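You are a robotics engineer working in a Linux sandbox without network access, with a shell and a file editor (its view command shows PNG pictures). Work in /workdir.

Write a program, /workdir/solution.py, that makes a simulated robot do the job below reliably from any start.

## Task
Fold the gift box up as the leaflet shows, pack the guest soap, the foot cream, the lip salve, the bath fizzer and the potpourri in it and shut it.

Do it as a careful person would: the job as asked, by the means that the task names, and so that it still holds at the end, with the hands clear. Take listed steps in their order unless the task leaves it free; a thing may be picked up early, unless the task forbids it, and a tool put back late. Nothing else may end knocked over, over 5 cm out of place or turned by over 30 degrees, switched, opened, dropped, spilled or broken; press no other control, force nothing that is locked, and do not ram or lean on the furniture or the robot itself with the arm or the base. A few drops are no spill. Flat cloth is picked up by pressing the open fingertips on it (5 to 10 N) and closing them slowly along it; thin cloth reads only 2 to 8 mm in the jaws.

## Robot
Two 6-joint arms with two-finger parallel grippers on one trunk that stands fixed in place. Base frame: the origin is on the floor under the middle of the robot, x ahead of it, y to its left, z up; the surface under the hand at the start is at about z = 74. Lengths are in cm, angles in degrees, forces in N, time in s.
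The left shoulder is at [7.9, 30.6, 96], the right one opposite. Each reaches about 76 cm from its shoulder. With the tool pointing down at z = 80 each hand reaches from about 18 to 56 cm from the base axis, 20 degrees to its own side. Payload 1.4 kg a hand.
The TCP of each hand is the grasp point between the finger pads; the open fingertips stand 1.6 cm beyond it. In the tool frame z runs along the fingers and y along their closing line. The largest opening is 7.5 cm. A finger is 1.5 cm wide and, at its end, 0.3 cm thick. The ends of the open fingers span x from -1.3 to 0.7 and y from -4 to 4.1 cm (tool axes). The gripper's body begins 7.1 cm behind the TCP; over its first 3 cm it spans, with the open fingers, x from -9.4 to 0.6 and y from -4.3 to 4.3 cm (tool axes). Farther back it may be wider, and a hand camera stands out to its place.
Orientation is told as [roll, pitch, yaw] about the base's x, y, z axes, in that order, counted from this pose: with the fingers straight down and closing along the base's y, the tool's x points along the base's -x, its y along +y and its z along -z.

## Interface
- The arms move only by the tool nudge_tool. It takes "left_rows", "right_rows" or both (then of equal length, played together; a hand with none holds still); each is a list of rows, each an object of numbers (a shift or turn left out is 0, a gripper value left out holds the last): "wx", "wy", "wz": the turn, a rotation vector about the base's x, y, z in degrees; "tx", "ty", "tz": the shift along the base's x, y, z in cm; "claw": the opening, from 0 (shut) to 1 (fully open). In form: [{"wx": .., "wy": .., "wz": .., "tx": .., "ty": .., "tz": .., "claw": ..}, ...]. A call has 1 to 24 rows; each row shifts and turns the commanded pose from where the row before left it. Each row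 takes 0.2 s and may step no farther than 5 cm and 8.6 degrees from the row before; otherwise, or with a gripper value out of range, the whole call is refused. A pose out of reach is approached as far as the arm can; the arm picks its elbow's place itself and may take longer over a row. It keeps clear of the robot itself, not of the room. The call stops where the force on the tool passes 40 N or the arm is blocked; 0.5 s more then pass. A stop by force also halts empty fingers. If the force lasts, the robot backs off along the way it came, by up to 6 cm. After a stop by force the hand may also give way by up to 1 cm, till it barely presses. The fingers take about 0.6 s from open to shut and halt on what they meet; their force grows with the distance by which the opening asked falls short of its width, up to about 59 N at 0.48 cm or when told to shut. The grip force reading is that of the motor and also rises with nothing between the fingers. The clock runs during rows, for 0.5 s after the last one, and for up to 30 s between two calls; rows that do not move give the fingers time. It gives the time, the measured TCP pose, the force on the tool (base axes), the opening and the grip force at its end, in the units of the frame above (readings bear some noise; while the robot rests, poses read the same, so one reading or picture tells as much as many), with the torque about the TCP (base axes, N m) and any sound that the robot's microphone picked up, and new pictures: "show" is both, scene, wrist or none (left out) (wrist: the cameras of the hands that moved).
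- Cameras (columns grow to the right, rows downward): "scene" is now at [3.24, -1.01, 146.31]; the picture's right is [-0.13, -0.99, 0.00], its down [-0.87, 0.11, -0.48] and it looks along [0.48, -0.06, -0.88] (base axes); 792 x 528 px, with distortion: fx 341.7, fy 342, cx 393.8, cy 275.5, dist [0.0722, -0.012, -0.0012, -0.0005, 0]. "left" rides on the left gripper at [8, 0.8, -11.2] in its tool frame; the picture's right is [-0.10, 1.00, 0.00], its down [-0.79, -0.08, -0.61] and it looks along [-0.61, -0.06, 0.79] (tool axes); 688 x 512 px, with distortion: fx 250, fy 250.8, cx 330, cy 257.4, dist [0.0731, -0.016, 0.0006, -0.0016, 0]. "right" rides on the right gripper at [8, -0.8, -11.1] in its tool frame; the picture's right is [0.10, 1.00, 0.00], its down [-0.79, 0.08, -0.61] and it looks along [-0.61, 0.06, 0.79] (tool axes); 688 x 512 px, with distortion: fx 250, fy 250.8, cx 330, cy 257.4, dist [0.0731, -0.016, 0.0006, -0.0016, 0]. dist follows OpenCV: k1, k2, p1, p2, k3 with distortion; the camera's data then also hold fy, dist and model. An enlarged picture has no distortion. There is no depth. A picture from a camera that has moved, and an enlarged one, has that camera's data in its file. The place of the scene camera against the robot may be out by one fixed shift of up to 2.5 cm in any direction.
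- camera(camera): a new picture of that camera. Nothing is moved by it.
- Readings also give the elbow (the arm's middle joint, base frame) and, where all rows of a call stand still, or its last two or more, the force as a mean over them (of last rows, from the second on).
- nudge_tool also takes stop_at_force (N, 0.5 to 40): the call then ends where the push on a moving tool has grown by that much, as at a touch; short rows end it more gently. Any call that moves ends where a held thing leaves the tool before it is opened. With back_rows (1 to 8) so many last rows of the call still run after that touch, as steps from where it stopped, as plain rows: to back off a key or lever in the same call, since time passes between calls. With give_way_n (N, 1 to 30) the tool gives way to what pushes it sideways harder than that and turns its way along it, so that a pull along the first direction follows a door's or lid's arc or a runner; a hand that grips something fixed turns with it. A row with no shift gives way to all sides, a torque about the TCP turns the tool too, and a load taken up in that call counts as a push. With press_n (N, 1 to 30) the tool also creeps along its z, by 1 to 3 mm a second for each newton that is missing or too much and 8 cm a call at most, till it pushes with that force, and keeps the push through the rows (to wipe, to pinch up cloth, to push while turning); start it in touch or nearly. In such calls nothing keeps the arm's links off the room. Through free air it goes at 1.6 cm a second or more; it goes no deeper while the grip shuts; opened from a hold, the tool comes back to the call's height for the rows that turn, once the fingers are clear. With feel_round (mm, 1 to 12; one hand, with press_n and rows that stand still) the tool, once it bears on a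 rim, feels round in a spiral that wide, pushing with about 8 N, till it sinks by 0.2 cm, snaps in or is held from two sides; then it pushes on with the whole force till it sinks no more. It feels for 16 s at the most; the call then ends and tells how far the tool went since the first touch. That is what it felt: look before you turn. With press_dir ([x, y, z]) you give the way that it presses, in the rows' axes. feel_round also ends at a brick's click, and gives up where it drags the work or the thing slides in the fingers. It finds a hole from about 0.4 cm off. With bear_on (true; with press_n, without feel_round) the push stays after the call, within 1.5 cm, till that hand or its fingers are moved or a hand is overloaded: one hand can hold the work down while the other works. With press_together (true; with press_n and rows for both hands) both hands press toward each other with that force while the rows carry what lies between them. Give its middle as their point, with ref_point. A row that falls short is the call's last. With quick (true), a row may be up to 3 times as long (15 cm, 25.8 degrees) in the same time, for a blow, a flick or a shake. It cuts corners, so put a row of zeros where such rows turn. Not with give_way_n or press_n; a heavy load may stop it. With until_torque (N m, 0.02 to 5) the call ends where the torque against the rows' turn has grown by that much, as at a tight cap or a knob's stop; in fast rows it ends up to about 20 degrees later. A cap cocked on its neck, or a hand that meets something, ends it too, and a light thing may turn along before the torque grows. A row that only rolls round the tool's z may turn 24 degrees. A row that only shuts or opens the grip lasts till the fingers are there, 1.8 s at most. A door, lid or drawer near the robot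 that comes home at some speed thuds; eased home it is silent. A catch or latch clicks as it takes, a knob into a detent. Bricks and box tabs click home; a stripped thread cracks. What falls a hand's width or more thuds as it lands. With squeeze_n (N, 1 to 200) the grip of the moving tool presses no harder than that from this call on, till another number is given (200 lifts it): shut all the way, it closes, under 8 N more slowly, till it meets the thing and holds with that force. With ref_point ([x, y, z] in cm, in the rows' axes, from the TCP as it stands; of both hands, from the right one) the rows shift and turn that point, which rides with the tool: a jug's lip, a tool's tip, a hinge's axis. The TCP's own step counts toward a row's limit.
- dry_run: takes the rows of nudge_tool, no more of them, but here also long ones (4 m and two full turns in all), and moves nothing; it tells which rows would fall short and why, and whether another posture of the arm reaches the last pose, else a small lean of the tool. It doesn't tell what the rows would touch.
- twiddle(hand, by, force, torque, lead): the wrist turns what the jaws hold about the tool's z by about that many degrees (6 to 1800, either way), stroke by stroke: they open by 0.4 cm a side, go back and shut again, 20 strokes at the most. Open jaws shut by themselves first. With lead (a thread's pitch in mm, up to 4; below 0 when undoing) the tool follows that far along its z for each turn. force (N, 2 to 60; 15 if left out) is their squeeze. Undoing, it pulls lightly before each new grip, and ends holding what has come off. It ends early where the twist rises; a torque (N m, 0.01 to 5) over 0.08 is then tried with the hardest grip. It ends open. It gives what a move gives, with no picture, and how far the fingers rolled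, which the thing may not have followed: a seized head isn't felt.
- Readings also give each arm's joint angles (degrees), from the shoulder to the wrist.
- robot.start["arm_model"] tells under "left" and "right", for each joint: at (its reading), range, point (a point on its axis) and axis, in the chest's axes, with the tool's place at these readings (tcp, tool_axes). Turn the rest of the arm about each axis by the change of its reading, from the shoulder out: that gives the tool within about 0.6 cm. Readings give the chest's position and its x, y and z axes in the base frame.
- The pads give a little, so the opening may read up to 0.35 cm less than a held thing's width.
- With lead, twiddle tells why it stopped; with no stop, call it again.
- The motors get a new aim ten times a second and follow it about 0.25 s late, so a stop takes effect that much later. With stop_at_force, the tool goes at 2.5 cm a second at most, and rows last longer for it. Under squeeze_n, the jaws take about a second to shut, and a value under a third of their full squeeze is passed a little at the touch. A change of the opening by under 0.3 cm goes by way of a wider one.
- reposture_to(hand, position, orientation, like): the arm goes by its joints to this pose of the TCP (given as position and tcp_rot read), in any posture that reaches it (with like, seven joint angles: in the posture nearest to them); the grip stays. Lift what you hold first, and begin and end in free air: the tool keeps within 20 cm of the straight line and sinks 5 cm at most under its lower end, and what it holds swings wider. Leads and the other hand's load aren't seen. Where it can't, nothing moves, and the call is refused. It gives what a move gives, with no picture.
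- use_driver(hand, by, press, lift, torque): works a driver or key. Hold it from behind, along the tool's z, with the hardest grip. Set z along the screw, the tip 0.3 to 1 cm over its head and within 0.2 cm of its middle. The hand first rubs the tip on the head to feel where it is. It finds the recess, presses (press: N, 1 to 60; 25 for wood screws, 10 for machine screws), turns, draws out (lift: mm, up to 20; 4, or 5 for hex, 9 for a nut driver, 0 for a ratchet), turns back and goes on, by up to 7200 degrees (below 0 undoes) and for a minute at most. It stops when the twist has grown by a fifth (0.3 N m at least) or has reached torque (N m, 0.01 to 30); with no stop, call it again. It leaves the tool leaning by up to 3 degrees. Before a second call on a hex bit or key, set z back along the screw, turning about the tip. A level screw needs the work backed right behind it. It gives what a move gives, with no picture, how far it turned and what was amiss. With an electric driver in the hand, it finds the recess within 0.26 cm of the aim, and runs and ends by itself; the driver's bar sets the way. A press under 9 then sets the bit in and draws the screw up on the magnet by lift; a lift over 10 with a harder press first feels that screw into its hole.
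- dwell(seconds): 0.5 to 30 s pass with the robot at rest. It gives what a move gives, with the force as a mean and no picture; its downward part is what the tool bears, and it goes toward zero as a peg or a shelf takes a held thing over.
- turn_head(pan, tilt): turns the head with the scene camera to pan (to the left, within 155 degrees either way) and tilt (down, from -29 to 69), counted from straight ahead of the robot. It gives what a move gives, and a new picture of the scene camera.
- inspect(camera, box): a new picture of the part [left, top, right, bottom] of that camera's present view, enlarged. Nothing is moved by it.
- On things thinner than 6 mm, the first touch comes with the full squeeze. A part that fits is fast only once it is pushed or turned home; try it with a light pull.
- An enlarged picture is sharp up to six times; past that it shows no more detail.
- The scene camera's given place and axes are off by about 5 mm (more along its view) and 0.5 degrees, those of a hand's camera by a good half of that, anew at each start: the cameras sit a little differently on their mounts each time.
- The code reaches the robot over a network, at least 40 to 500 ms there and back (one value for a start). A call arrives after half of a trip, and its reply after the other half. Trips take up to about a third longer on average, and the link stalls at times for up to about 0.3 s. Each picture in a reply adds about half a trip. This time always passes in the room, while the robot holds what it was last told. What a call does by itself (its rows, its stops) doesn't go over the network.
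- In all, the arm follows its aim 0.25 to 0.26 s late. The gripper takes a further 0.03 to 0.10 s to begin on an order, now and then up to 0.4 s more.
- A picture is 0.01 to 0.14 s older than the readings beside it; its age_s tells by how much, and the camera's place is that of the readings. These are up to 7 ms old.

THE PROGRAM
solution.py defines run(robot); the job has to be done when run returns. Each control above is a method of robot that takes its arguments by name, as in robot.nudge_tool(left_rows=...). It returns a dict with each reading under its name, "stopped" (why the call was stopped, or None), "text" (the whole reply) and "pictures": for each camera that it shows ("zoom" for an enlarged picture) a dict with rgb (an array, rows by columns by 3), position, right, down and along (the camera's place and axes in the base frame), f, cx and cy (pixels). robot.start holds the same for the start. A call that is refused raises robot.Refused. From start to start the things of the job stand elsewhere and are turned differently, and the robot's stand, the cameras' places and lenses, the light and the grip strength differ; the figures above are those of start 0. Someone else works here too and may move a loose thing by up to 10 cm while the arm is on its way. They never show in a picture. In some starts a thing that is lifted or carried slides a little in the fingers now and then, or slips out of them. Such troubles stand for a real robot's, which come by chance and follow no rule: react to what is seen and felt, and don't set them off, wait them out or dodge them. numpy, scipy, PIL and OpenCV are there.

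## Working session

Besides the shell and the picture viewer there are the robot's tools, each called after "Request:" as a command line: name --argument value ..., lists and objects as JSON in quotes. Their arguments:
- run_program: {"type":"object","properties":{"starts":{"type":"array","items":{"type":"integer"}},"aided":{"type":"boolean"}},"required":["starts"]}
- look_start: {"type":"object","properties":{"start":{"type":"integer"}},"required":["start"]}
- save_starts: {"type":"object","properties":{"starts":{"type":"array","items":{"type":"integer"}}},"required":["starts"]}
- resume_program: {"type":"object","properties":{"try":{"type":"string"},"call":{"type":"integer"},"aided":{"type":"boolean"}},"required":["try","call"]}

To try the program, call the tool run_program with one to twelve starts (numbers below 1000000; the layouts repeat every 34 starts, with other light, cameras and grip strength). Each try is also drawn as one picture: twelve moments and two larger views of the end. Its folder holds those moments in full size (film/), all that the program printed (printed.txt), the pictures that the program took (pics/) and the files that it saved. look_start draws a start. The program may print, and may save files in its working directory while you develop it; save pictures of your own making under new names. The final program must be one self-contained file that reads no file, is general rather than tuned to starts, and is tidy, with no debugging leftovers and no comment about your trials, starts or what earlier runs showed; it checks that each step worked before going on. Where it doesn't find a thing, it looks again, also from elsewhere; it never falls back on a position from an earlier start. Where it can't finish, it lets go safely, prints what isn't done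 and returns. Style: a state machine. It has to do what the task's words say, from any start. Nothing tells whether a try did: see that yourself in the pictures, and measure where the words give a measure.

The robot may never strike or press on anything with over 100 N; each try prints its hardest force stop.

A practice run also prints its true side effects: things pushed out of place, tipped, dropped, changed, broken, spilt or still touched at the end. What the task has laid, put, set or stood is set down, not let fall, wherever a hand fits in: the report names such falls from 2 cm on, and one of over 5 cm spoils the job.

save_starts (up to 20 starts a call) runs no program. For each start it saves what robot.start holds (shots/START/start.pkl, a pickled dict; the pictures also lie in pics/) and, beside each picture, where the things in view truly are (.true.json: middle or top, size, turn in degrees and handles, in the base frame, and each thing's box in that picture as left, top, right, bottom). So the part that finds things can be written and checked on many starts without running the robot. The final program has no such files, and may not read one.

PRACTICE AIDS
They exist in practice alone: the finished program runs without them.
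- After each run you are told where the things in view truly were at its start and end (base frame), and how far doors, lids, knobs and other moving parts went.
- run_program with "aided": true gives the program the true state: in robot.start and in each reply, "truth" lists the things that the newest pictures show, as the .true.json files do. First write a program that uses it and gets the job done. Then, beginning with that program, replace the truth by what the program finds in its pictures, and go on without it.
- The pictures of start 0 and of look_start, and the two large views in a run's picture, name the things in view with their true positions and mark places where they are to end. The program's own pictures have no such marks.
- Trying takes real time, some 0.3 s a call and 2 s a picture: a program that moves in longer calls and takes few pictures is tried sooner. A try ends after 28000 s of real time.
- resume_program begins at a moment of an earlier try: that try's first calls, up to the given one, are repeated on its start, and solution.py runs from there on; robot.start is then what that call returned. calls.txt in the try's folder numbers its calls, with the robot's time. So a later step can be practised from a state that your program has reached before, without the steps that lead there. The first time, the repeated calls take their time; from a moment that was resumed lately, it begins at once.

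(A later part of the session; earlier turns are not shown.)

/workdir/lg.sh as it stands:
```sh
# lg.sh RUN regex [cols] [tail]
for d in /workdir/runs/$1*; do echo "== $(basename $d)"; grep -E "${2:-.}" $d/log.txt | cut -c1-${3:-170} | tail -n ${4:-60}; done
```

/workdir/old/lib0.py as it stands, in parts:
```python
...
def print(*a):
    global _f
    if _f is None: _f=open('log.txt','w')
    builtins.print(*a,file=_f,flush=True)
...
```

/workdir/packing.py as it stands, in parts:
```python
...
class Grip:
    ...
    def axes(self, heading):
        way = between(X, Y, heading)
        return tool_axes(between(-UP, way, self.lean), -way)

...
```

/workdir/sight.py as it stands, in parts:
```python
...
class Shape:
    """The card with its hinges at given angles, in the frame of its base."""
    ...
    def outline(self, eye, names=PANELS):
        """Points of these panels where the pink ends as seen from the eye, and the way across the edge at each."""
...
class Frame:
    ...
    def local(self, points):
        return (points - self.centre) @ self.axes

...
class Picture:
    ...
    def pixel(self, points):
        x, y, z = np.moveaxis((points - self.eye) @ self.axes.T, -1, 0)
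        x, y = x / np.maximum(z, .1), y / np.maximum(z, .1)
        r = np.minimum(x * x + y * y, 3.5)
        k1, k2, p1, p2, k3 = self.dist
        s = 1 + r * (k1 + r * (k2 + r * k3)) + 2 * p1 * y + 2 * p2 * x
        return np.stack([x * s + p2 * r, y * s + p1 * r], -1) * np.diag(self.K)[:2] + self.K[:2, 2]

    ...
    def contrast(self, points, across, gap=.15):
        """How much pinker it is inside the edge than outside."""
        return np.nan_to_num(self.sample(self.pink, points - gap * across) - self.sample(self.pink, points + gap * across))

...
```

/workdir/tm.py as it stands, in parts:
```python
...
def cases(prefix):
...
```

Request:
run_program --starts '[0,4,6,7]' --aided true

```text
start 0: the program ran to its end; ended at 663 s after 356 calls; force stops 0; side effects: none; picture: runs/055_start0/film.png
truly, at the start (base frame, cm): gift box middle [42.8, -14.4, 74.1], turned -22.0 degrees; guest soap middle [36.8, -38.8, 75.0], turned -4.0 degrees; gift box inside top [42.8, -14.3, 74.3], turned -22.0 degrees; foot cream middle [54.9, -48.8, 75.0], turned -142.0 degrees; lip salve middle [57.5, -39.0, 74.8], turned -171.0 degrees; bath fizzer middle [49.0, 37.0, 75.0], turned 44.0 degrees; potpourri middle [28.2, 11.4, 75.0], turned 17.0 degrees; gift box inner wall middle [36.2, -30.6, 74.1], turned to 0.0 degrees (shut 90.0, open 0.0); gift box wall top middle [37.3, -28.0, 74.1], turned to -0.0 degrees (shut 90.0, open 0.0); gift box front wall middle [38.4, -25.3, 74.1], turned to -0.0 degrees (shut 90.0, open 0.0); gift box left front ear middle [28.0, -21.1, 74.1], turned to -0.0 degrees (shut 90.0, open 0.0); gift box right front ear middle [48.7, -29.5, 74.1], turned to -0.0 degrees (shut 90.0, open 0.0); gift box left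 side middle [32.4, -10.2, 74.1], turned to 0.0 degrees (shut 90.0, open 0.0); gift box right side middle [53.2, -18.6, 74.1], turned to 0.0 degrees (shut 90.0, open 0.0); gift box left lid wing middle [42.0, 11.0, 74.1], turned to 0.0 degrees (shut 90.0, open 0.0); gift box back wall middle [47.1, -3.5, 74.1], turned to -0.0 degrees (shut 90.0, open 0.0)
truly, at the end (base frame, cm): gift box middle [36.9, 2.3, 74.2], turned -4.0 degrees; guest soap middle [36.8, -38.8, 75.0], turned -4.0 degrees; gift box inside top [36.9, 2.5, 74.3], turned -4.0 degrees; bath fizzer middle [48.4, 48.4, 75.0], turned 59.0 degrees; potpourri middle [30.7, 48.7, 75.0], turned 120.0 degrees; gift box inner wall middle [36.3, -7.4, 79.4], turned to 62.7 degrees (shut 90.0, open 0.0); gift box wall top middle [36.1, -9.9, 78.5], turned to 52.0 degrees (shut 90.0, open 0.0); gift box front wall middle [36.2, -8.4, 76.2], turned to 51.2 degrees (shut 90.0, open 0.0); gift box right front ear middle [42.2, -7.2, 76.9], turned to 83.8 degrees (shut 90.0, open 0.0); gift box left front ear middle [30.5, -6.2, 76.8], turned to 88.0 degrees (shut 90.0, open 0.0); gift box right side middle [45.7, 1.8, 76.7], turned to 85.6 degrees (shut 90.0, open 0.0); gift box left side middle [28.1, 2.8, 76.7], turned to 88.0 degrees (shut 90.0, open 0.0); gift box left back ear middle [31.5, 11.5, 76.8], turned to 88.7 degrees (shut 90.0, open 0.0); gift box right back ear middle [43.5, 11.3, 76.9], turned to 78.4 degrees (shut 90.0, open 0.0); gift box back wall middle [37.6, 14.0, 74.2], turned to -0.1 degrees (shut 90.0, open 0.0); gift box lid flap middle [38.9, 35.9, 74.2], turned to 0.2 degrees (shut 90.0, open 0.0)
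truly, parts that move: gift box inner wall turns from 90 (shut) to 0 (open) degrees: 0 at the start, 0 to 110.9 on the way, 62.7 at the end; gift box wall top turns from 90 (shut) to 0 (open) degrees: -0 at the start, -0 to 97.4 on the way, 52 at the end; gift box front wall turns from 90 (shut) to 0 (open) degrees: -0 at the start, -1.6 to 90.5 on the way, 51.2 at the end; gift box left front ear turns from 90 (shut) to 0 (open) degrees: -0 at the start, -29.3 to 155 on the way, 88 at the end; gift box right front ear turns from 90 (shut) to 0 (open) degrees: -0 at the start, -18.3 to 142.8 on the way, 83.8 at the end; gift box left side turns from 90 (shut) to 0 (open) degrees: 0 at the start, 0 to 147.2 on the way, 88 at the end; gift box right side turns from 90 (shut) to 0 (open) degrees: 0 at the start, 0 to 142.8 on the way, 85.6 at the end; gift box left lid wing turns from 90 (shut) to 0 (open) degrees: 0 at the start, 0 to 1.3 on the way, 1 at the end

start 4: the program ran to its end; ended at 664 s after 331 calls; force stops 0; side effects: none; picture: runs/055_start4/film.png
truly, at the start (base frame, cm): gift box middle [50.1, -7.8, 74.1], turned -24.0 degrees; guest soap middle [41.4, -42.3, 75.0], turned -79.0 degrees; gift box inside top [50.2, -7.6, 74.3], turned -24.0 degrees; foot cream middle [51.8, -36.8, 75.0], turned 77.0 degrees; lip salve middle [43.4, -34.9, 74.8], turned 161.0 degrees; bath fizzer middle [33.9, 13.2, 75.0], turned 168.0 degrees; potpourri middle [37.2, 20.2, 75.0], turned 87.0 degrees; gift box inner wall middle [42.9, -23.7, 74.1], turned to 0.0 degrees (shut 90.0, open 0.0); gift box wall top middle [44.1, -21.1, 74.1], turned to -0.0 degrees (shut 90.0, open 0.0); gift box left front ear middle [35.0, -13.8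, 74.1], turned to -0.0 degrees (shut 90.0, open 0.0); gift box front wall middle [45.3, -18.5, 74.1], turned to -0.0 degrees (shut 90.0, open 0.0); gift box left side middle [39.9, -3.1, 74.1], turned to 0.0 degrees (shut 90.0, open 0.0); gift box left back ear middle [44.8, 7.5, 74.1], turned to 0.0 degrees (shut 90.0, open 0.0); gift box right front ear middle [55.4, -23.1, 74.1], turned to -0.0 degrees (shut 90.0, open 0.0); gift box left lid wing middle [50.5, 17.6, 74.1], turned to 0.0 degrees (shut 90.0, open 0.0); gift box back wall middle [55.0, 2.9, 74.1], turned to -0.0 degrees (shut 90.0, open 0.0)
truly, at the end (base frame, cm): gift box middle [37.4, 1.4, 74.2], turned -2.0 degrees; guest soap middle [41.4, -42.3, 75.0], turned -79.0 degrees; gift box inside top [37.4, 1.6, 74.3], turned -2.0 degrees; foot cream middle [51.8, -36.8, 75.0], turned 77.0 degrees; lip salve middle [43.4, -34.9, 74.8], turned 161.0 degrees; bath fizzer middle [46.4, 48.3, 75.0], turned -132.0 degrees; potpourri middle [37.5, 48.3, 75.0], turned 119.0 degrees; gift box inner wall middle [37.1, -8.4, 79.4], turned to 63.8 degrees (shut 90.0, open 0.0); gift box wall top middle [37.0, -10.9, 78.5], turned to 50.4 degrees (shut 90.0, open 0.0); gift box front wall middle [37.0, -9.4, 76.2], turned to 51.4 degrees (shut 90.0, open 0.0); gift box right front ear middle [43.0, -8.0, 76.9], turned to 83.5 degrees (shut 90.0, open 0.0); gift box left front ear middle [31.3, -7.3, 76.8], turned to 87.5 degrees (shut 90.0, open 0.0); gift box right side middle [46.3, 1.1, 76.7], turned to 85.2 degrees (shut 90.0, open 0.0); gift box left side middle [28.7, 1.7, 76.7], turned to 88.1 degrees (shut 90.0, open 0.0); gift box right back ear middle [43.8, 10.2, 76.9], turned to 85.5 degrees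 (shut 90.0, open 0.0); gift box left back ear middle [31.9, 10.6, 76.8], turned to 86.6 degrees (shut 90.0, open 0.0)
truly, parts that move: gift box inner wall turns from 90 (shut) to 0 (open) degrees: 0 at the start, 0 to 110.5 on the way, 63.8 at the end; gift box wall top turns from 90 (shut) to 0 (open) degrees: -0 at the start, -0 to 84.7 on the way, 50.4 at the end; gift box left front ear turns from 90 (shut) to 0 (open) degrees: -0 at the start, -30 to 153.9 on the way, 87.5 at the end; gift box front wall turns from 90 (shut) to 0 (open) degrees: -0 at the start, -0.2 to 90.5 on the way, 51.4 at the end; gift box left side turns from 90 (shut) to 0 (open) degrees: 0 at the start, 0 to 147.3 on the way, 88.1 at the end; gift box left back ear turns from 90 (shut) to 0 (open) degrees: 0 at the start, -29.9 to 150.7 on the way, 86.6 at the end; gift box right front ear turns from 90 (shut) to 0 (open) degrees: -0 at the start, -18.3 to 138.7 on the way, 83.5 at the end; gift box left lid wing turns from 90 (shut) to 0 (open) degrees: 0 at the start, 0 to 0.2 on the way, 0.1 at the end

start 6: the program ran to its end; ended at 557 s after 330 calls; force stops 0; side effects: none; picture: runs/055_start6/film.png
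truly, at the start (base frame, cm): gift box middle [50.7, -0.3, 74.1], turned 16.0 degrees; guest soap middle [69.4, -25.2, 75.0], turned -111.0 degrees; gift box inside top [50.7, -0.2, 74.3], turned 16.0 degrees; foot cream middle [36.6, -19.4, 75.0], turned -83.0 degrees; lip salve middle [43.1, -41.4, 74.8], turned 164.0 degrees; bath fizzer middle [55.8, 43.6, 75.0], turned -50.0 degrees; potpourri middle [40.7, 42.0, 75.0], turned 59.0 degrees; gift box left front ear middle [43.3, -14.8, 74.1], turned to -0.0 degrees (shut 90.0, open 0.0); gift box left side middle [39.9, -3.5, 74.1], turned to 0.0 degrees (shut 90.0, open 0.0); gift box front wall middle [54.0, -11.6, 74.1], turned to -0.0 degrees (shut 90.0, open 0.0); gift box wall top middle [54.8, -14.4, 74.1], turned to -0.0 degrees (shut 90.0, open 0.0); gift box inner wall middle [55.6, -17.1, 74.1], turned to 0.0 degrees (shut 90.0, open 0.0); gift box lid flap middle [41.2, 32.0, 74.1], turned to 0.0 degrees (shut 90.0, open 0.0); gift box left back ear middle [36.7, 7.7, 74.1], turned to 0.0 degrees (shut 90.0, open 0.0); gift box right front ear middle [64.8, -8.4, 74.1], turned to -0.0 degrees (shut 90.0, open 0.0); gift box back wall middle [47.4, 10.9, 74.1], turned to -0.0 degrees (shut 90.0, open 0.0)
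truly, at the end (base frame, cm): gift box middle [38.2, 1.8, 74.2], turned -2.0 degrees; guest soap middle [69.4, -25.2, 75.0], turned -111.0 degrees; gift box inside top [38.2, 2.0, 74.3], turned -2.0 degrees; foot cream middle [37.4, -36.0, 75.0], turned -150.0 degrees; lip salve middle [43.1, -41.4, 74.8], turned 164.0 degrees; bath fizzer middle [53.5, 48.3, 75.0], turned -34.0 degrees; potpourri middle [40.4, 48.4, 75.0], turned 30.0 degrees; gift box lid flap middle [39.3, 35.5, 74.2], turned to 0.1 degrees (shut 90.0, open 0.0); gift box left lid wing middle [28.8, 25.4, 74.2], turned to 0.1 degrees (shut 90.0, open 0.0); gift box lid middle [39.0, 24.8, 74.1], turned to 0.0 degrees (shut 90.0, open 0.0); gift box inner wall middle [37.7, -15.6, 74.2], turned to 0.0 degrees (shut 90.0, open 0.0); gift box right lid wing middle [49.2, 24.8, 74.2], turned to 1.1 degrees (shut 90.0, open 0.0); gift box left back ear middle [32.6, 11.0, 76.8], turned to 87.2 degrees (shut 90.0, open 0.0); gift box wall top middle [37.8, -12.8, 74.2], turned to 0.4 degrees (shut 90.0, open 0.0); gift box back wall middle [38.6, 13.6, 74.1], turned to -0.0 degrees (shut 90.0, open 0.0)
truly, parts that move: gift box left front ear turns from 90 (shut) to 0 (open) degrees: -0 at the start, -29.7 to 155.1 on the way, 88.5 at the end; gift box left side turns from 90 (shut) to 0 (open) degrees: 0 at the start, 0 to 147.3 on the way, 87.9 at the end; gift box front wall turns from 90 (shut) to 0 (open) degrees: -0 at the start, -0.2 to 2.3 on the way, -0 at the end; gift box wall top turns from 90 (shut) to 0 (open) degrees: -0 at the start, -0 to 0.4 on the way, 0.4 at the end; gift box inner wall turns from 90 (shut) to 0 (open) degrees: 0 at the start, 0 to 0.1 on the way, 0 at the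 end; gift box lid flap turns from 90 (shut) to 0 (open) degrees: 0 at the start, 0 to 0.2 on the way, 0.1 at the end; gift box left back ear turns from 90 (shut) to 0 (open) degrees: 0 at the start, -29.6 to 153.1 on the way, 87.2 at the end; gift box right front ear turns from 90 (shut) to 0 (open) degrees: -0 at the start, -22.9 to 139.5 on the way, 79.4 at the end
ears: the card is not in the jaws
ears: the card is not in the jaws
ears: the card is not in the jaws

start 7: the program ran to its end; ended at 669 s after 353 calls; force stops 0; side effects: none; picture: runs/055_start7/film.png
truly, at the start (base frame, cm): gift box middle [36.7, 12.2, 74.1], turned -160.0 degrees; guest soap middle [29.0, -30.3, 75.0], turned 86.0 degrees; gift box inside top [36.8, 12.0, 74.3], turned -160.0 degrees; foot cream middle [38.2, -39.5, 75.0], turned 28.0 degrees; lip salve middle [60.8, -30.4, 74.8], turned 6.0 degrees; bath fizzer middle [37.7, 38.4, 75.0], turned 51.0 degrees; potpourri middle [51.9, 36.1, 75.0], turned -179.0 degrees; gift box right side middle [26.2, 8.3, 74.1], turned to 0.0 degrees (shut 90.0, open 0.0); gift box right front ear middle [22.2, 19.4, 74.1], turned to -0.0 degrees (shut 90.0, open 0.0); gift box front wall middle [32.7, 23.2, 74.1], turned to -0.0 degrees (shut 90.0, open 0.0); gift box wall top middle [31.8, 25.9, 74.1], turned to -0.0 degrees (shut 90.0, open 0.0); gift box right back ear middle [30.2, -2.6, 74.1], turned to 0.0 degrees (shut 90.0, open 0.0); gift box back wall middle [40.7, 1.1, 74.1], turned to -0.0 degrees (shut 90.0, open 0.0); gift box inner wall middle [30.8, 28.6, 74.1], turned to 0.0 degrees (shut 90.0, open 0.0); gift box left side middle [47.3, 16.0, 74.1], turned to 0.0 degrees (shut 90.0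, open 0.0); gift box left front ear middle [43.3, 27.0, 74.1], turned to -0.0 degrees (shut 90.0, open 0.0)
truly, at the end (base frame, cm): gift box middle [37.2, -3.0, 74.1], turned -178.0 degrees; guest soap middle [29.5, -48.1, 75.0], turned 60.0 degrees; gift box inside top [37.2, -3.1, 74.3], turned -178.0 degrees; foot cream middle [39.9, -49.4, 75.0], turned -30.0 degrees; lip salve middle [60.8, -30.4, 74.8], turned 6.0 degrees; potpourri middle [51.9, 36.1, 75.0], turned -179.0 degrees; gift box wall top middle [37.0, 5.9, 79.4], turned to 70.2 degrees (shut 90.0, open 0.0); gift box inner wall middle [37.0, 5.4, 77.0], turned to 106.8 degrees (shut 90.0, open 0.0); gift box front wall middle [37.0, 6.2, 76.7], turned to 89.6 degrees (shut 90.0, open 0.0); gift box left front ear middle [42.7, 6.0, 76.7], turned to 89.6 degrees (shut 90.0, open 0.0); gift box right front ear middle [31.3, 5.7, 76.7], turned to 89.6 degrees (shut 90.0, open 0.0); gift box left side middle [45.9, -2.7, 76.7], turned to 90.7 degrees (shut 90.0, open 0.0); gift box right side middle [28.6, -3.2, 76.7], turned to 89.4 degrees (shut 90.0, open 0.0); gift box right back ear middle [31.7, -12.0, 76.7], turned to 88.1 degrees (shut 90.0, open 0.0); gift box left back ear middle [43.3, -11.9, 76.7], turned to 83.5 degrees (shut 90.0, open 0.0); gift box back wall middle [37.6, -14.7, 74.2], turned to 0.1 degrees (shut 90.0, open 0.0)
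truly, parts that move: gift box right side turns from 90 (shut) to 0 (open) degrees: 0 at the start, 0 to 148.1 on the way, 89.4 at the end; gift box right front ear turns from 90 (shut) to 0 (open) degrees: -0 at the start, -33.1 to 153 on the way, 89.6 at the end; gift box front wall turns from 90 (shut) to 0 (open) degrees: -0 at the start, -0.1 to 90.5 on the way, 89.6 at the end; gift box wall top turns from 90 (shut) to 0 (open) degrees: -0 at the start, -0.7 to 97.7 on the way, 70.2 at the end; gift box right back ear turns from 90 (shut) to 0 (open) degrees: 0 at the start, -33 to 154.4 on the way, 88.1 at the end; gift box back wall turns from 90 (shut) to 0 (open) degrees: -0 at the start, -2 to 7.9 on the way, 0.1 at the end; gift box inner wall turns from 90 (shut) to 0 (open) degrees: 0 at the start, -0.4 to 110.4 on the way, 106.8 at the end; gift box left side turns from 90 (shut) to 0 (open) degrees: 0 at the start, 0 to 144.2 on the way, 90.7 at the end
```

```bash
cd /workdir; sed -n '/=== front/,$p' runs/055_start4/log.txt | cut -c1-170 | head -48; echo; sed -n '/=== lock/,$p' runs/055_start7/log.txt | cut -c1-170 | head -14;  sh lg.sh 055_start6 'MEAS Ns|PRINT|GAP|!!' 170 12
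```

```text
=== front call 251 t 481
[253] LOOK [36.3 1.1 -0.3] err [-0.3 -0.6 0.7] share 0.94
MEAS fw:-2/0? top:6/0
[255] press:72 l[-0.1 6.6 1.3] e[-0.1 0.1 0.1] F[-1 1 5] w0.00 box[36.8 1.7 -1.]
[256] press:73 l[-0.4 6.8 0.2] e[-0.4 0.3 -0.] F[-2 3 18] w0.00 box[37.1 1.6 -1.] Fs=92
[257] catch:43 r[-0.6 -17.7 6.5] e[0. -0. 0.] F[-6 -2 1] w7.49
[259] catch:44 r[-0.4 -17.6 1.6] e[0.2 0.1 0.1] F[0 -1 2] w7.49
[261] catch:45 r[-0.6 -15.8 0.8] e[0. -0.4 0.5] F[-2 -7 5] w7.50
[263] catch:54 r[0. -15.4 2.8] e[-0. -1.3 -0.3] r[-3 0 -1] F[-4 -9 -2] w7.50 fw=4 top=7 in=6
[265] raise_front:130 r[0.1 -13.4 7.9] e[0. -0. 0.2] F[0 -3 -3] w3.98 fw=27 top=28 in=15
[267] raise_front:131 r[0.3 -6.8 10.2] e[0.3 0.7 0.3] F[-4 -6 0] w3.02 Ffe=88 fw=81 top=20 in=9
[269] raise_front:139 r[0.3 -4.4 8.6] e[0.3 1. 0.2] F[-6 -9 1] w4.04 Ffe=93 fw=90 top=27 in=13
[271] raise_front:140 r[0.3 -3.1 5.5] e[0.3 0.2 0.3] F[2 -1 10] w4.02 Nfe=91 Ffe=97 top=66 in=30
[273] raise_front:141 in=34
[274] raise_front:142 r[-0.1 -11.8 12.8] e[-0.1 -0.1 -0.2] F[-2 1 -3] w4.02 Fs=85 Nfe=89 fw=51 top=36 in=16
[276] rise:56 l[-0.2 6.6 11.9] e[-0.2 0.1 -0.1] F[-1 0 -2] w0.00 Ffe=83
=== front call 277 t 534
[279] LOOK [36.8 1.1 -0.7] err [-0.3 -0.5 0.3] share 0.86
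MEAS fw:57/51? top:42/36
[281] press:72 l[-0.2 6.6 1.3] e[-0.2 0.1 0.1] F[0 1 3] w0.00 box[37.2 1.6 -1.]
[282] press:73 l[-0.5 6.7 0.2] e[-0.5 0.2 -0.] F[-1 4 17] w0.00 box[37.6 1.5 -2.] Fs=92 Ffe=88
[283] roll_front:152 r[-0.1 -17.2 12.4] e[-0.1 -0.1 0.1] F[-5 -1 0] w5.02
[285] roll_front:153 r[0.1 -9. 5.8] e[0.1 -0.2 -0.] F[-4 -5 3] w5.01 Ffe=90 fw=90 top=56 in=21
[287] roll_front:154 r[-0.1 -8.2 1.] e[-0.1 0.2 -0.9] F[-3 -3 1] w2.44 fw=89 top=85 in=78
[289] roll_front:156 r[-0. -8.9 1.1] e[-0. -0.1 -0.4] F[5 4 3] w0.85 top=70 in=110
[291] roll_front:157
[292] release:113 r[-0. -9. 11.3] e[-0. -0.2 -0.2] F[-1 0 -3] w4.04 in=109
[294] rise:56 l[-0.1 6.5 12.1] e[-0.1 0. 0.1] F[-1 0 -4] w0.00 Ffe=84 fw=52 top=49 in=64
=== lock call 295 t 574
[297] LOOK [37.3 0.9 -1.] err [-0.3 -0.6 1.] share 0.80
[298] seat_front:164 r[-0. -8.9 10.1] e[-0. 0. 0.1] F[-6 -4 1] w7.50 Fs=85
[299] seat_front:165 r[-0.1 -8.8 6.2] e[-0.1 0.1 0.1] F[1 1 2] w7.50
[300] seat_front:166 r[-0.1 -8.6 5.5] e[-0.1 0.3 0.3] F[1 1 16] w7.47 Fs=89 Ffe=87 top=52 in=68
[301] rise:56 r[-0.1 -8.8 9.9] e[-0.1 0.1 -0.1] F[-1 -1 -3] w7.50 Fs=85 Ffe=84 in=64
=== lock call 301 t 588
[303] LOOK [37.3 0.9 -1.] err [-0.3 -0.6 1.] share 0.80
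[304] seat_front:164 r[0.1 -8.9 10.1] e[0.1 0. 0.1] F[-6 -4 -1] w7.50
[305] seat_front:165 r[0.1 -8.8 6.2] e[0.1 0.1 0.1] F[-1 -2 2] w7.50
[306] seat_front:166 r[-0.1 -8.7 5.5] e[-0.1 0.2 0.3] F[-2 -2 19] w7.47 box[37.6 1.5 -2.]t1 Fs=90 Ffe=87 in=68
[307] rise:56 r[-0.1 -8.8 10.] e[-0.1 0.1 -0.] F[0 0 -3] w7.50 box[37.6 1.5 -2.] Fs=85 Ffe=84 in=64
=== lock call 307 t 602
[309] LOOK [37.2 0.9 -1.1] err [-0.4 -0.6 0.9] share 0.80
[310] seat_front:164 r[0.1 -8.9 10.] e[0.1 -0. 0.] F[-5 -4 0] w7.50
[311] seat_front:165 r[-0. -8.8 6.1] e[-0. 0.1 0.] F[-2 -2 2] w7.50
[312] seat_front:166 r[-0.1 -8.6 5.4] e[-0.1 0.3 0.2] F[-2 -2 22] w7.47 Fs=90 Ffe=87 in=68
[313] rise:56 r[-0.1 -8.7 9.9] e[-0.1 0.2 -0.1] F[4 1 -2] w7.50 box[37.5 1.4 -2.] Fs=85 Ffe=84 in=64
=== lock call 313 t 617
[315] LOOK [37.2 0.8 -1.1] err [-0.3 -0.6 0.9] share 0.81

=== lock call 317 t 582
[319] LOOK [37.4 -2.7 1.5] err [0.2 0.3 -0.5] share 0.82
[320] seat_front:164 l[-0.1 -8.9 10.2] e[-0.1 0. 0.2] F[-5 -4 0] w7.45
[321] seat_front:165 l[-0.1 -8.8 6.3] e[-0.1 0.1 0.2] F[0 0 2] w7.45
[322] seat_front:166 l[-0.3 -8.8 5.5] e[-0.3 0.1 0.3] F[-1 -1 16] w7.44
=== lock call 323 t 596
[325] LOOK [37.4 -2.7 1.5] err [0.2 0.3 -0.5] share 0.82
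[326] seat_front:164 l[0. -8.8 10.2] e[0. 0.1 0.2] F[-8 -6 0] w7.45
[327] seat_front:165 l[-0.1 -8.8 6.3] e[-0.1 0.1 0.2] F[-1 0 2] w7.45
[328] seat_front:166 l[-0.2 -8.9 5.5] e[-0.2 -0. 0.3] F[-1 0 19] w7.44
=== lock call 329 t 610
[331] LOOK [37.4 -2.7 1.5] err [0.2 0.3 -0.5] share 0.82
[332] seat_front:164 l[-0.1 -9. 10.1] e[-0.1 -0.1 0.1] F[-7 -5 0] w7.45
[333] seat_front:165 l[-0.1 -8.8 6.3] e[-0.1 0.1 0.2] F[0 0 2] w7.45
== 055_start6
MEAS Ns:75/74?
MEAS Ns:73/74? Nfe:-1/-1 Nbe:1/0 Fs:75/75? Ffe:-1/-1? Fbe:0/-1?
MEAS Ns:87/87? Nfe:-14/-14 Nbe:-14/-13 Fs:76/75? Ffe:-1/-1? Fbe:-2/-1?
MEAS Ns:86/87? Nfe:-14/-13 Nbe:-13/-13 Fs:86/86? Ffe:-9/-9? Fbe:-9/-9?
MEAS Ns:86/87? Nfe:-14/-13 Nbe:-13/-13 Fs:86/86? Ffe:-9/-9? Fbe:-8/-9?
MEAS Ns:86/88? Nfe:-14/-13 Nbe:88/87 Fs:86/86? Ffe:-9/-9? Fbe:83/84?
MEAS Ns:66/88? Nfe:2/89? Nbe:4/87 Fs:86/85? Ffe:80/80? Fbe:83/84?
PRINT ears: the card is not in the jaws
MEAS Ns:66/88? Nfe:2/88? Nbe:4/87 Fs:86/85? Ffe:80/80? Fbe:83/84?
PRINT ears: the card is not in the jaws
MEAS Ns:66/88? Nfe:3/88? Nbe:4/87 Fs:86/85? Ffe:80/79? Fbe:83/84?
PRINT ears: the card is not in the jaws
```

```bash
cd /workdir && grep -n -A16 "^def front2\|^def roll_in\|^def seat\|^def tuck" old/steps.py | cut -c1-230 | head -40; cut -c1-200 runs/035_start35/log.txt | head -12;  cut -c1-200 runs/033_start35/log.txt | tail -16
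```

```text
92:def seat(b,arm,f):
93-    b.travel({arm:f.aim([0,-8.9,10],[0,.1,-1],-Y,7.5)})
94-    b.move({arm:[f.aim([0,-8.9,6.2])]});b.move({arm:[f.aim([0,-8.9,5.4]),f.aim(F=-13*UP),STAY]},step=.4);b.st('seat',[arm],f)
95-    b.move({arm:[f.aim(F=0*UP),f.aim([0,-8.9,10])]});b.st('seated',[arm],f)
96-def grip_front(b,arm,f,x=0,lean=25,N=8):
97-    z=[sind(lean),0,-cosd(lean)]
98-    b.travel({arm:f.aim([x,-8.85,9],z,-X,5)})
99-    b.move({arm:[f.aim([x,-8.85,2.5]),Aim(width=0),STAY,STAY,f.aim(F=-N*UP)]});b.st('wall',[arm],f)
100-def raise_lid(b,L,R,f):
101-    n=Fold(b,L,f,Y,-X,2.9*X,18);scoop(n,R,35.75)
102-    def at(a,t,w,F): return n.outer(11*Y+.15*UP+n.dir(a)*24.6-n.dir(90-t)*2.2,t,w,F)
103-    b.move({L:[at(20,35,7.5,-2*Y),at(35,40,7.5,-2*Y),at(45,40,0,0*Y),STAY,STAY]},step=1.2);n.st('grip')
104-    n.along=2*X;n.lean=20
105-    def P(bw,ld,rho=2,w=None,F=None): return n.pose(np.array([0,9.17,.15])+5.08*yz(bw)+17*yz(ld)+rho*yz(min(ld,100)),90-min(ld,100),w,F)
106-    b.move({L:[P(55,70),P(75,90),P(90,112)]});b.hear(b.robot.dwell(seconds=6));n.st('up')
107-    b.move({L:[P(65,112,F=-6*yz(112)),P(42,108,F=-7*yz(108))]},step=.8);b.hear(b.robot.dwell(seconds=4));n.st('knee');b.move({L:[P(45,78,F=0*UP),Aim(width=5),STAY,P(45,78,7)]});n.st('rest')
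108-def lid_now(b):
  !! 5 {'heard': 'click, click'}
[5] seat r:[-0.6 -8.6 5.3] e[-0.6 0.3 -0.1] r[0 0 0] F[-3 -2 13] w7.50 g0 box[37.8, 1.6, 74.1]4 Ls=90 Rs=89 Lfe=90 Lbe=86 Rbe=86 fw=90 top=81 in=98
[6] seated r:[-0.5 -8.5 10. ] e[-0.5 0.4 0. ] r[0 0 0] F[1 1 -3] w7.50 g0 box[37.8, 1.6, 74.1]4 Ls=90 Rs=89 Lfe=90 Lbe=86 Rbe=86 fw=90 top=81 in=98
[8] wall r:[-0.5 -8.5 2.4] e[-0.5 0.3 -0.1] r[0 0 0] F[0 -1 10] w0.88 g52 box[37.9, 1.2, 74.1]4 Ls=90 Rs=89 Lfe=90 Lbe=86 Rbe=86 fw=90 top=80 in=100
[11] touch l:[0.4 32. 0.5] e[-0. 0.7 -0. ] r[0 -1 1] F[1 7 -1] w7.50 g0 box[37.9, 1.2, 74.1]4 Ls=90 Rs=89 Lfe=90 fw=90 top=80 in=100 Rw=1
[12] rocked l:[1.6 31.7 4.1] e[0.4 1.2 0.6] r[2 -2 1] F[3 7 -4] w7.50 g0 box[38.0, 1.1, 74.1]4 Ls=90 Rs=89 Lfe=90 fw=90 top=80 in=100 lid=5 Rw=1
[13] 45 l:[1.5 25.3 19.1] e[0.3 -0.4 0.8] r[-1 -2 0] F[-1 2 -3] w4.00 g0 box[38.0, 1.0, 74.1]3 Ls=90 Rs=89 Lfe=90 Lbe=86 Rbe=86 fw=90 top=80 in=100 lid=4
[14] 90 l:[1.2 6.9 26. ] e[0. -0.5 0.7] r[-2 -1 0] F[-3 5 -3] w3.00 g0 box[38.0, 1.0, 74.1]3 Ls=90 Rs=89 Lfe=90 Lbe=86 Rbe=86 fw=90 top=80 in=100
  !! 15 {'left hand out of reach, approached as far as the arm can': 'row 8 (row 8: the arm would meet the other arm; short by 0.9 cm and 0.0 degrees)'}
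[15] TROUBLE box[38.0, 1.0, 74.1]3 Ls=90 Rs=89 Lfe=90 Lbe=86 Rbe=86 fw=90 top=80 in=100
[57] 50 r:[0.3 -12.9 8.6] e[0.3 0.1 0.7] r[0 -1 0] F[-2 -5 -2] w4.05 g2 box[37.9, 1.6, 74.1]4 Ls=88 Lfe=84 Rfe=88 Lbe=88 Rbe=86 fw=38 top=15 in=12
[58] 88 r:[0.3 -6.6 10.7] e[0.2 0.5 0.6] r[1 -1 0] F[-4 -5 -1] w3.02 g0 box[37.9, 1.6, 74.1]4 Ls=86 Lfe=89 Rfe=89 Lbe=88 Rbe=86 fw=84 top=10 in=7
[59] 30 r:[0.2 -4.4 9.2] e[0.2 1. 0.6] r[2 -1 0] F[-5 -6 2] w4.05 g2 box[37.9, 1.6, 74.1]4 Ls=86 Lfe=90 Rfe=90 Lbe=88 Rbe=86 fw=90 top=16 in=11
[60] 60 r:[0.2 -3.6 7.7] e[0.2 0.4 0.4] r[1 -1 0] F[-5 -6 4] w4.05 g1 box[37.9, 1.6, 74.1]4 Ls=86 Lfe=91 Rfe=90 Lbe=88 Rbe=86 fw=90 top=38 in=13
[62] 90 r:[0.2 -3.1 5. ] e[0.2 0.3 -0.4] r[1 -1 0] F[1 0 6] w4.03 g0 box[37.9, 1.6, 74.1]4 Rs=89 Lfe=92 Rfe=90 Lbe=88 Rbe=86 fw=89 top=89 in=10
[64] rest r:[0. -11.7 13.4] e[0. -0.1 0.3] r[0 0 0] F[-1 -1 -2] w4.03 g0 box[37.9, 1.6, 74.1]4 Ls=88 Rs=87 Lfe=85 Lbe=88 Rbe=86 fw=50 top=51 in=2
[65] a r:[0.3 -11.4 7.3] e[0.3 0.2 0.6] r[0 -1 0] F[0 -1 -1] w4.92 g0 box[37.9, 1.6, 74.1]4 Ls=87 Lfe=87 Rfe=88 Lbe=88 Rbe=86 fw=68 top=54 in=2
[66] b r:[0.3 -8.3 6.2] e[0.3 0.3 0.3] r[1 -1 -1] F[-5 -4 2] w4.92 g0 box[37.9, 1.6, 74.1]4 Ls=87 Lfe=90 Rfe=89 Lbe=88 Rbe=86 fw=88 top=67 in=3
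[67] c r:[0.3 -8.1 4.6] e[0.3 -0.3 -0. ] r[-1 -1 0] F[0 -1 5] w4.92 g0 box[37.9, 1.6, 74.1]4 Ls=89 Lfe=91 Rfe=90 Lbe=88 Rbe=86 fw=88 top=92 in=8
[68] d r:[0.2 -7.8 3.6] e[0.2 -0.3 0. ] r[-1 0 0] F[2 0 7] w4.25 g1 box[37.9, 1.6, 74.1]4 Ls=90 Lfe=91 Rfe=90 Lbe=88 Rbe=86 fw=89 top=98 in=26
[70] e r:[-0. -7.5 2. ] e[-0. 0.3 -0.6] r[1 0 0] F[-1 1 4] w3.42 g1 box[37.9, 1.6, 74.1]4 Ls=90 Lfe=90 Rfe=90 Lbe=88 Rbe=86 fw=89 top=98 in=47
[71] f r:[-0.1 -7.7 1.7] e[-0.1 0.5 -0.4] r[1 0 0] F[-5 -2 3] w2.38 g2 box[37.9, 1.6, 74.1]4 Ls=90 Lfe=90 Rfe=90 Lbe=88 Rbe=86 fw=89 top=97 in=61
[72] g r:[0. -8.4 1.8] e[0. 0.4 0.1] r[1 0 0] F[2 2 3] w0.85 g52 box[37.9, 1.6, 74.1]4 Ls=90 Lfe=90 Rfe=90 Lbe=88 Rbe=86 fw=90 top=72 in=108
[73] g r:[0.1 -8.4 1.8] e[0.1 0.4 0.1] r[1 0 0] F[5 3 3] w0.85 g52 box[37.9, 1.6, 74.1]4 Ls=90 Lfe=90 Rfe=90 Lbe=88 Rbe=86 fw=90 top=72 in=108
[74] h r:[0.1 -9.1 11.7] e[0.1 -0.3 0. ] r[0 0 0] F[3 2 0] w4.05 g0 box[37.9, 1.6, 74.1]4 Ls=90 Rs=89 Lfe=90 Lbe=88 Rbe=86 fw=90 top=76 in=103
[77] end box[37.8, 1.6, 74.1]4 Lfe=90 Lbe=86 Rbe=86 top=77 Lw=1 Rw=1
```

```bash
cd /workdir && python3 tm.py 055 4; sed -n '/=== ears/,$p' runs/055_start6/log.txt | grep LOOK | head -4; cat > /tmp/d.py <<'E'
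import sys;sys.path.insert(0,'/workdir')
from tm import *
def draw(j,angles,base,at=(0,0,3),k=1.5):
    p=j.picture;im=cv2.resize(base,None,fx=k,fy=k,interpolation=cv2.INTER_LINEAR)
    pts,ac=Shape(angles).outline(j.box.local(p.eye));pts,ac=j.box.at(pts),ac@j.box.axes.T
    c=p.contrast(pts+np.linspace(-.35,.35,5)[:,None,None]*ac,ac).max(0)
    for (u,v),q in zip(p.pixel(pts),c): cv2.circle(im,(int(k*u+.5),int(k*v+.5)),2,(0,255,0) if q>.6 else (0,200,255) if q>.3 else (0,0,255),-1)
    print((np.clip(c,0,1)-.45).sum());u,v=(k*p.pixel(j.box.at(at))).astype(int)
    return cv2.copyMakeBorder(im,250,250,250,250,0)[v+50:v+450,u:u+500]
if __name__=='__main__':
  for f,j,T in cases(sys.argv[1]):
    if sys.argv[2] in f:
        g=cv2.cvtColor((j.picture.pink*255).astype('u1'),cv2.COLOR_GRAY2BGR);T={**j.angles,**T};at=eval(sys.argv[4]) if len(sys.argv)>4 else (0,0,3)
        cv2.imwrite('pics/m.png',np.hstack([draw(j,T,cv2.imread(f),at),draw(j,T,g,at),draw(j,{**T,**eval(sys.argv[3])},g,at)]))
E
cp /tmp/d.py dm.py
```

```text
055_start6/pics/310_zoom.png Ns88-22 Nfe89-87 Nbe87+3 Fs85+1 Ffe80+1 Fbe84-1 3.3
055_start6/pics/332_zoom.png Ns88-22 Nfe88-85 Nbe87+4 Fs85+0 Ffe80+0 Fbe84+0 3.3
055_start6/pics/354_zoom.png Ns88-22 Nfe88-86 Nbe87-84 Fs85+1 Ffe79+1 Fbe84-1 3.5
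[203] LOOK [38.8 1.7 0.5] err [-0.3 -0.6 -0.5] share 0.96
[236] LOOK [38.7 1.9 1.1] err [-0.2 -0.6 0.1] share 0.94
[269] LOOK [38.2 1.4 -1.6] err [-0.2 -0.7 0.4] share 0.90
[290] LOOK [38.1 1.4 -1.7] err [-0.2 -0.6 0.3] share 0.95
```

```bash
cd /workdir && python3 dm.py 055_start6 310 "{'near side':66,'near front ear':2}"
```

```text
145.20483
145.20483
126.51989
```

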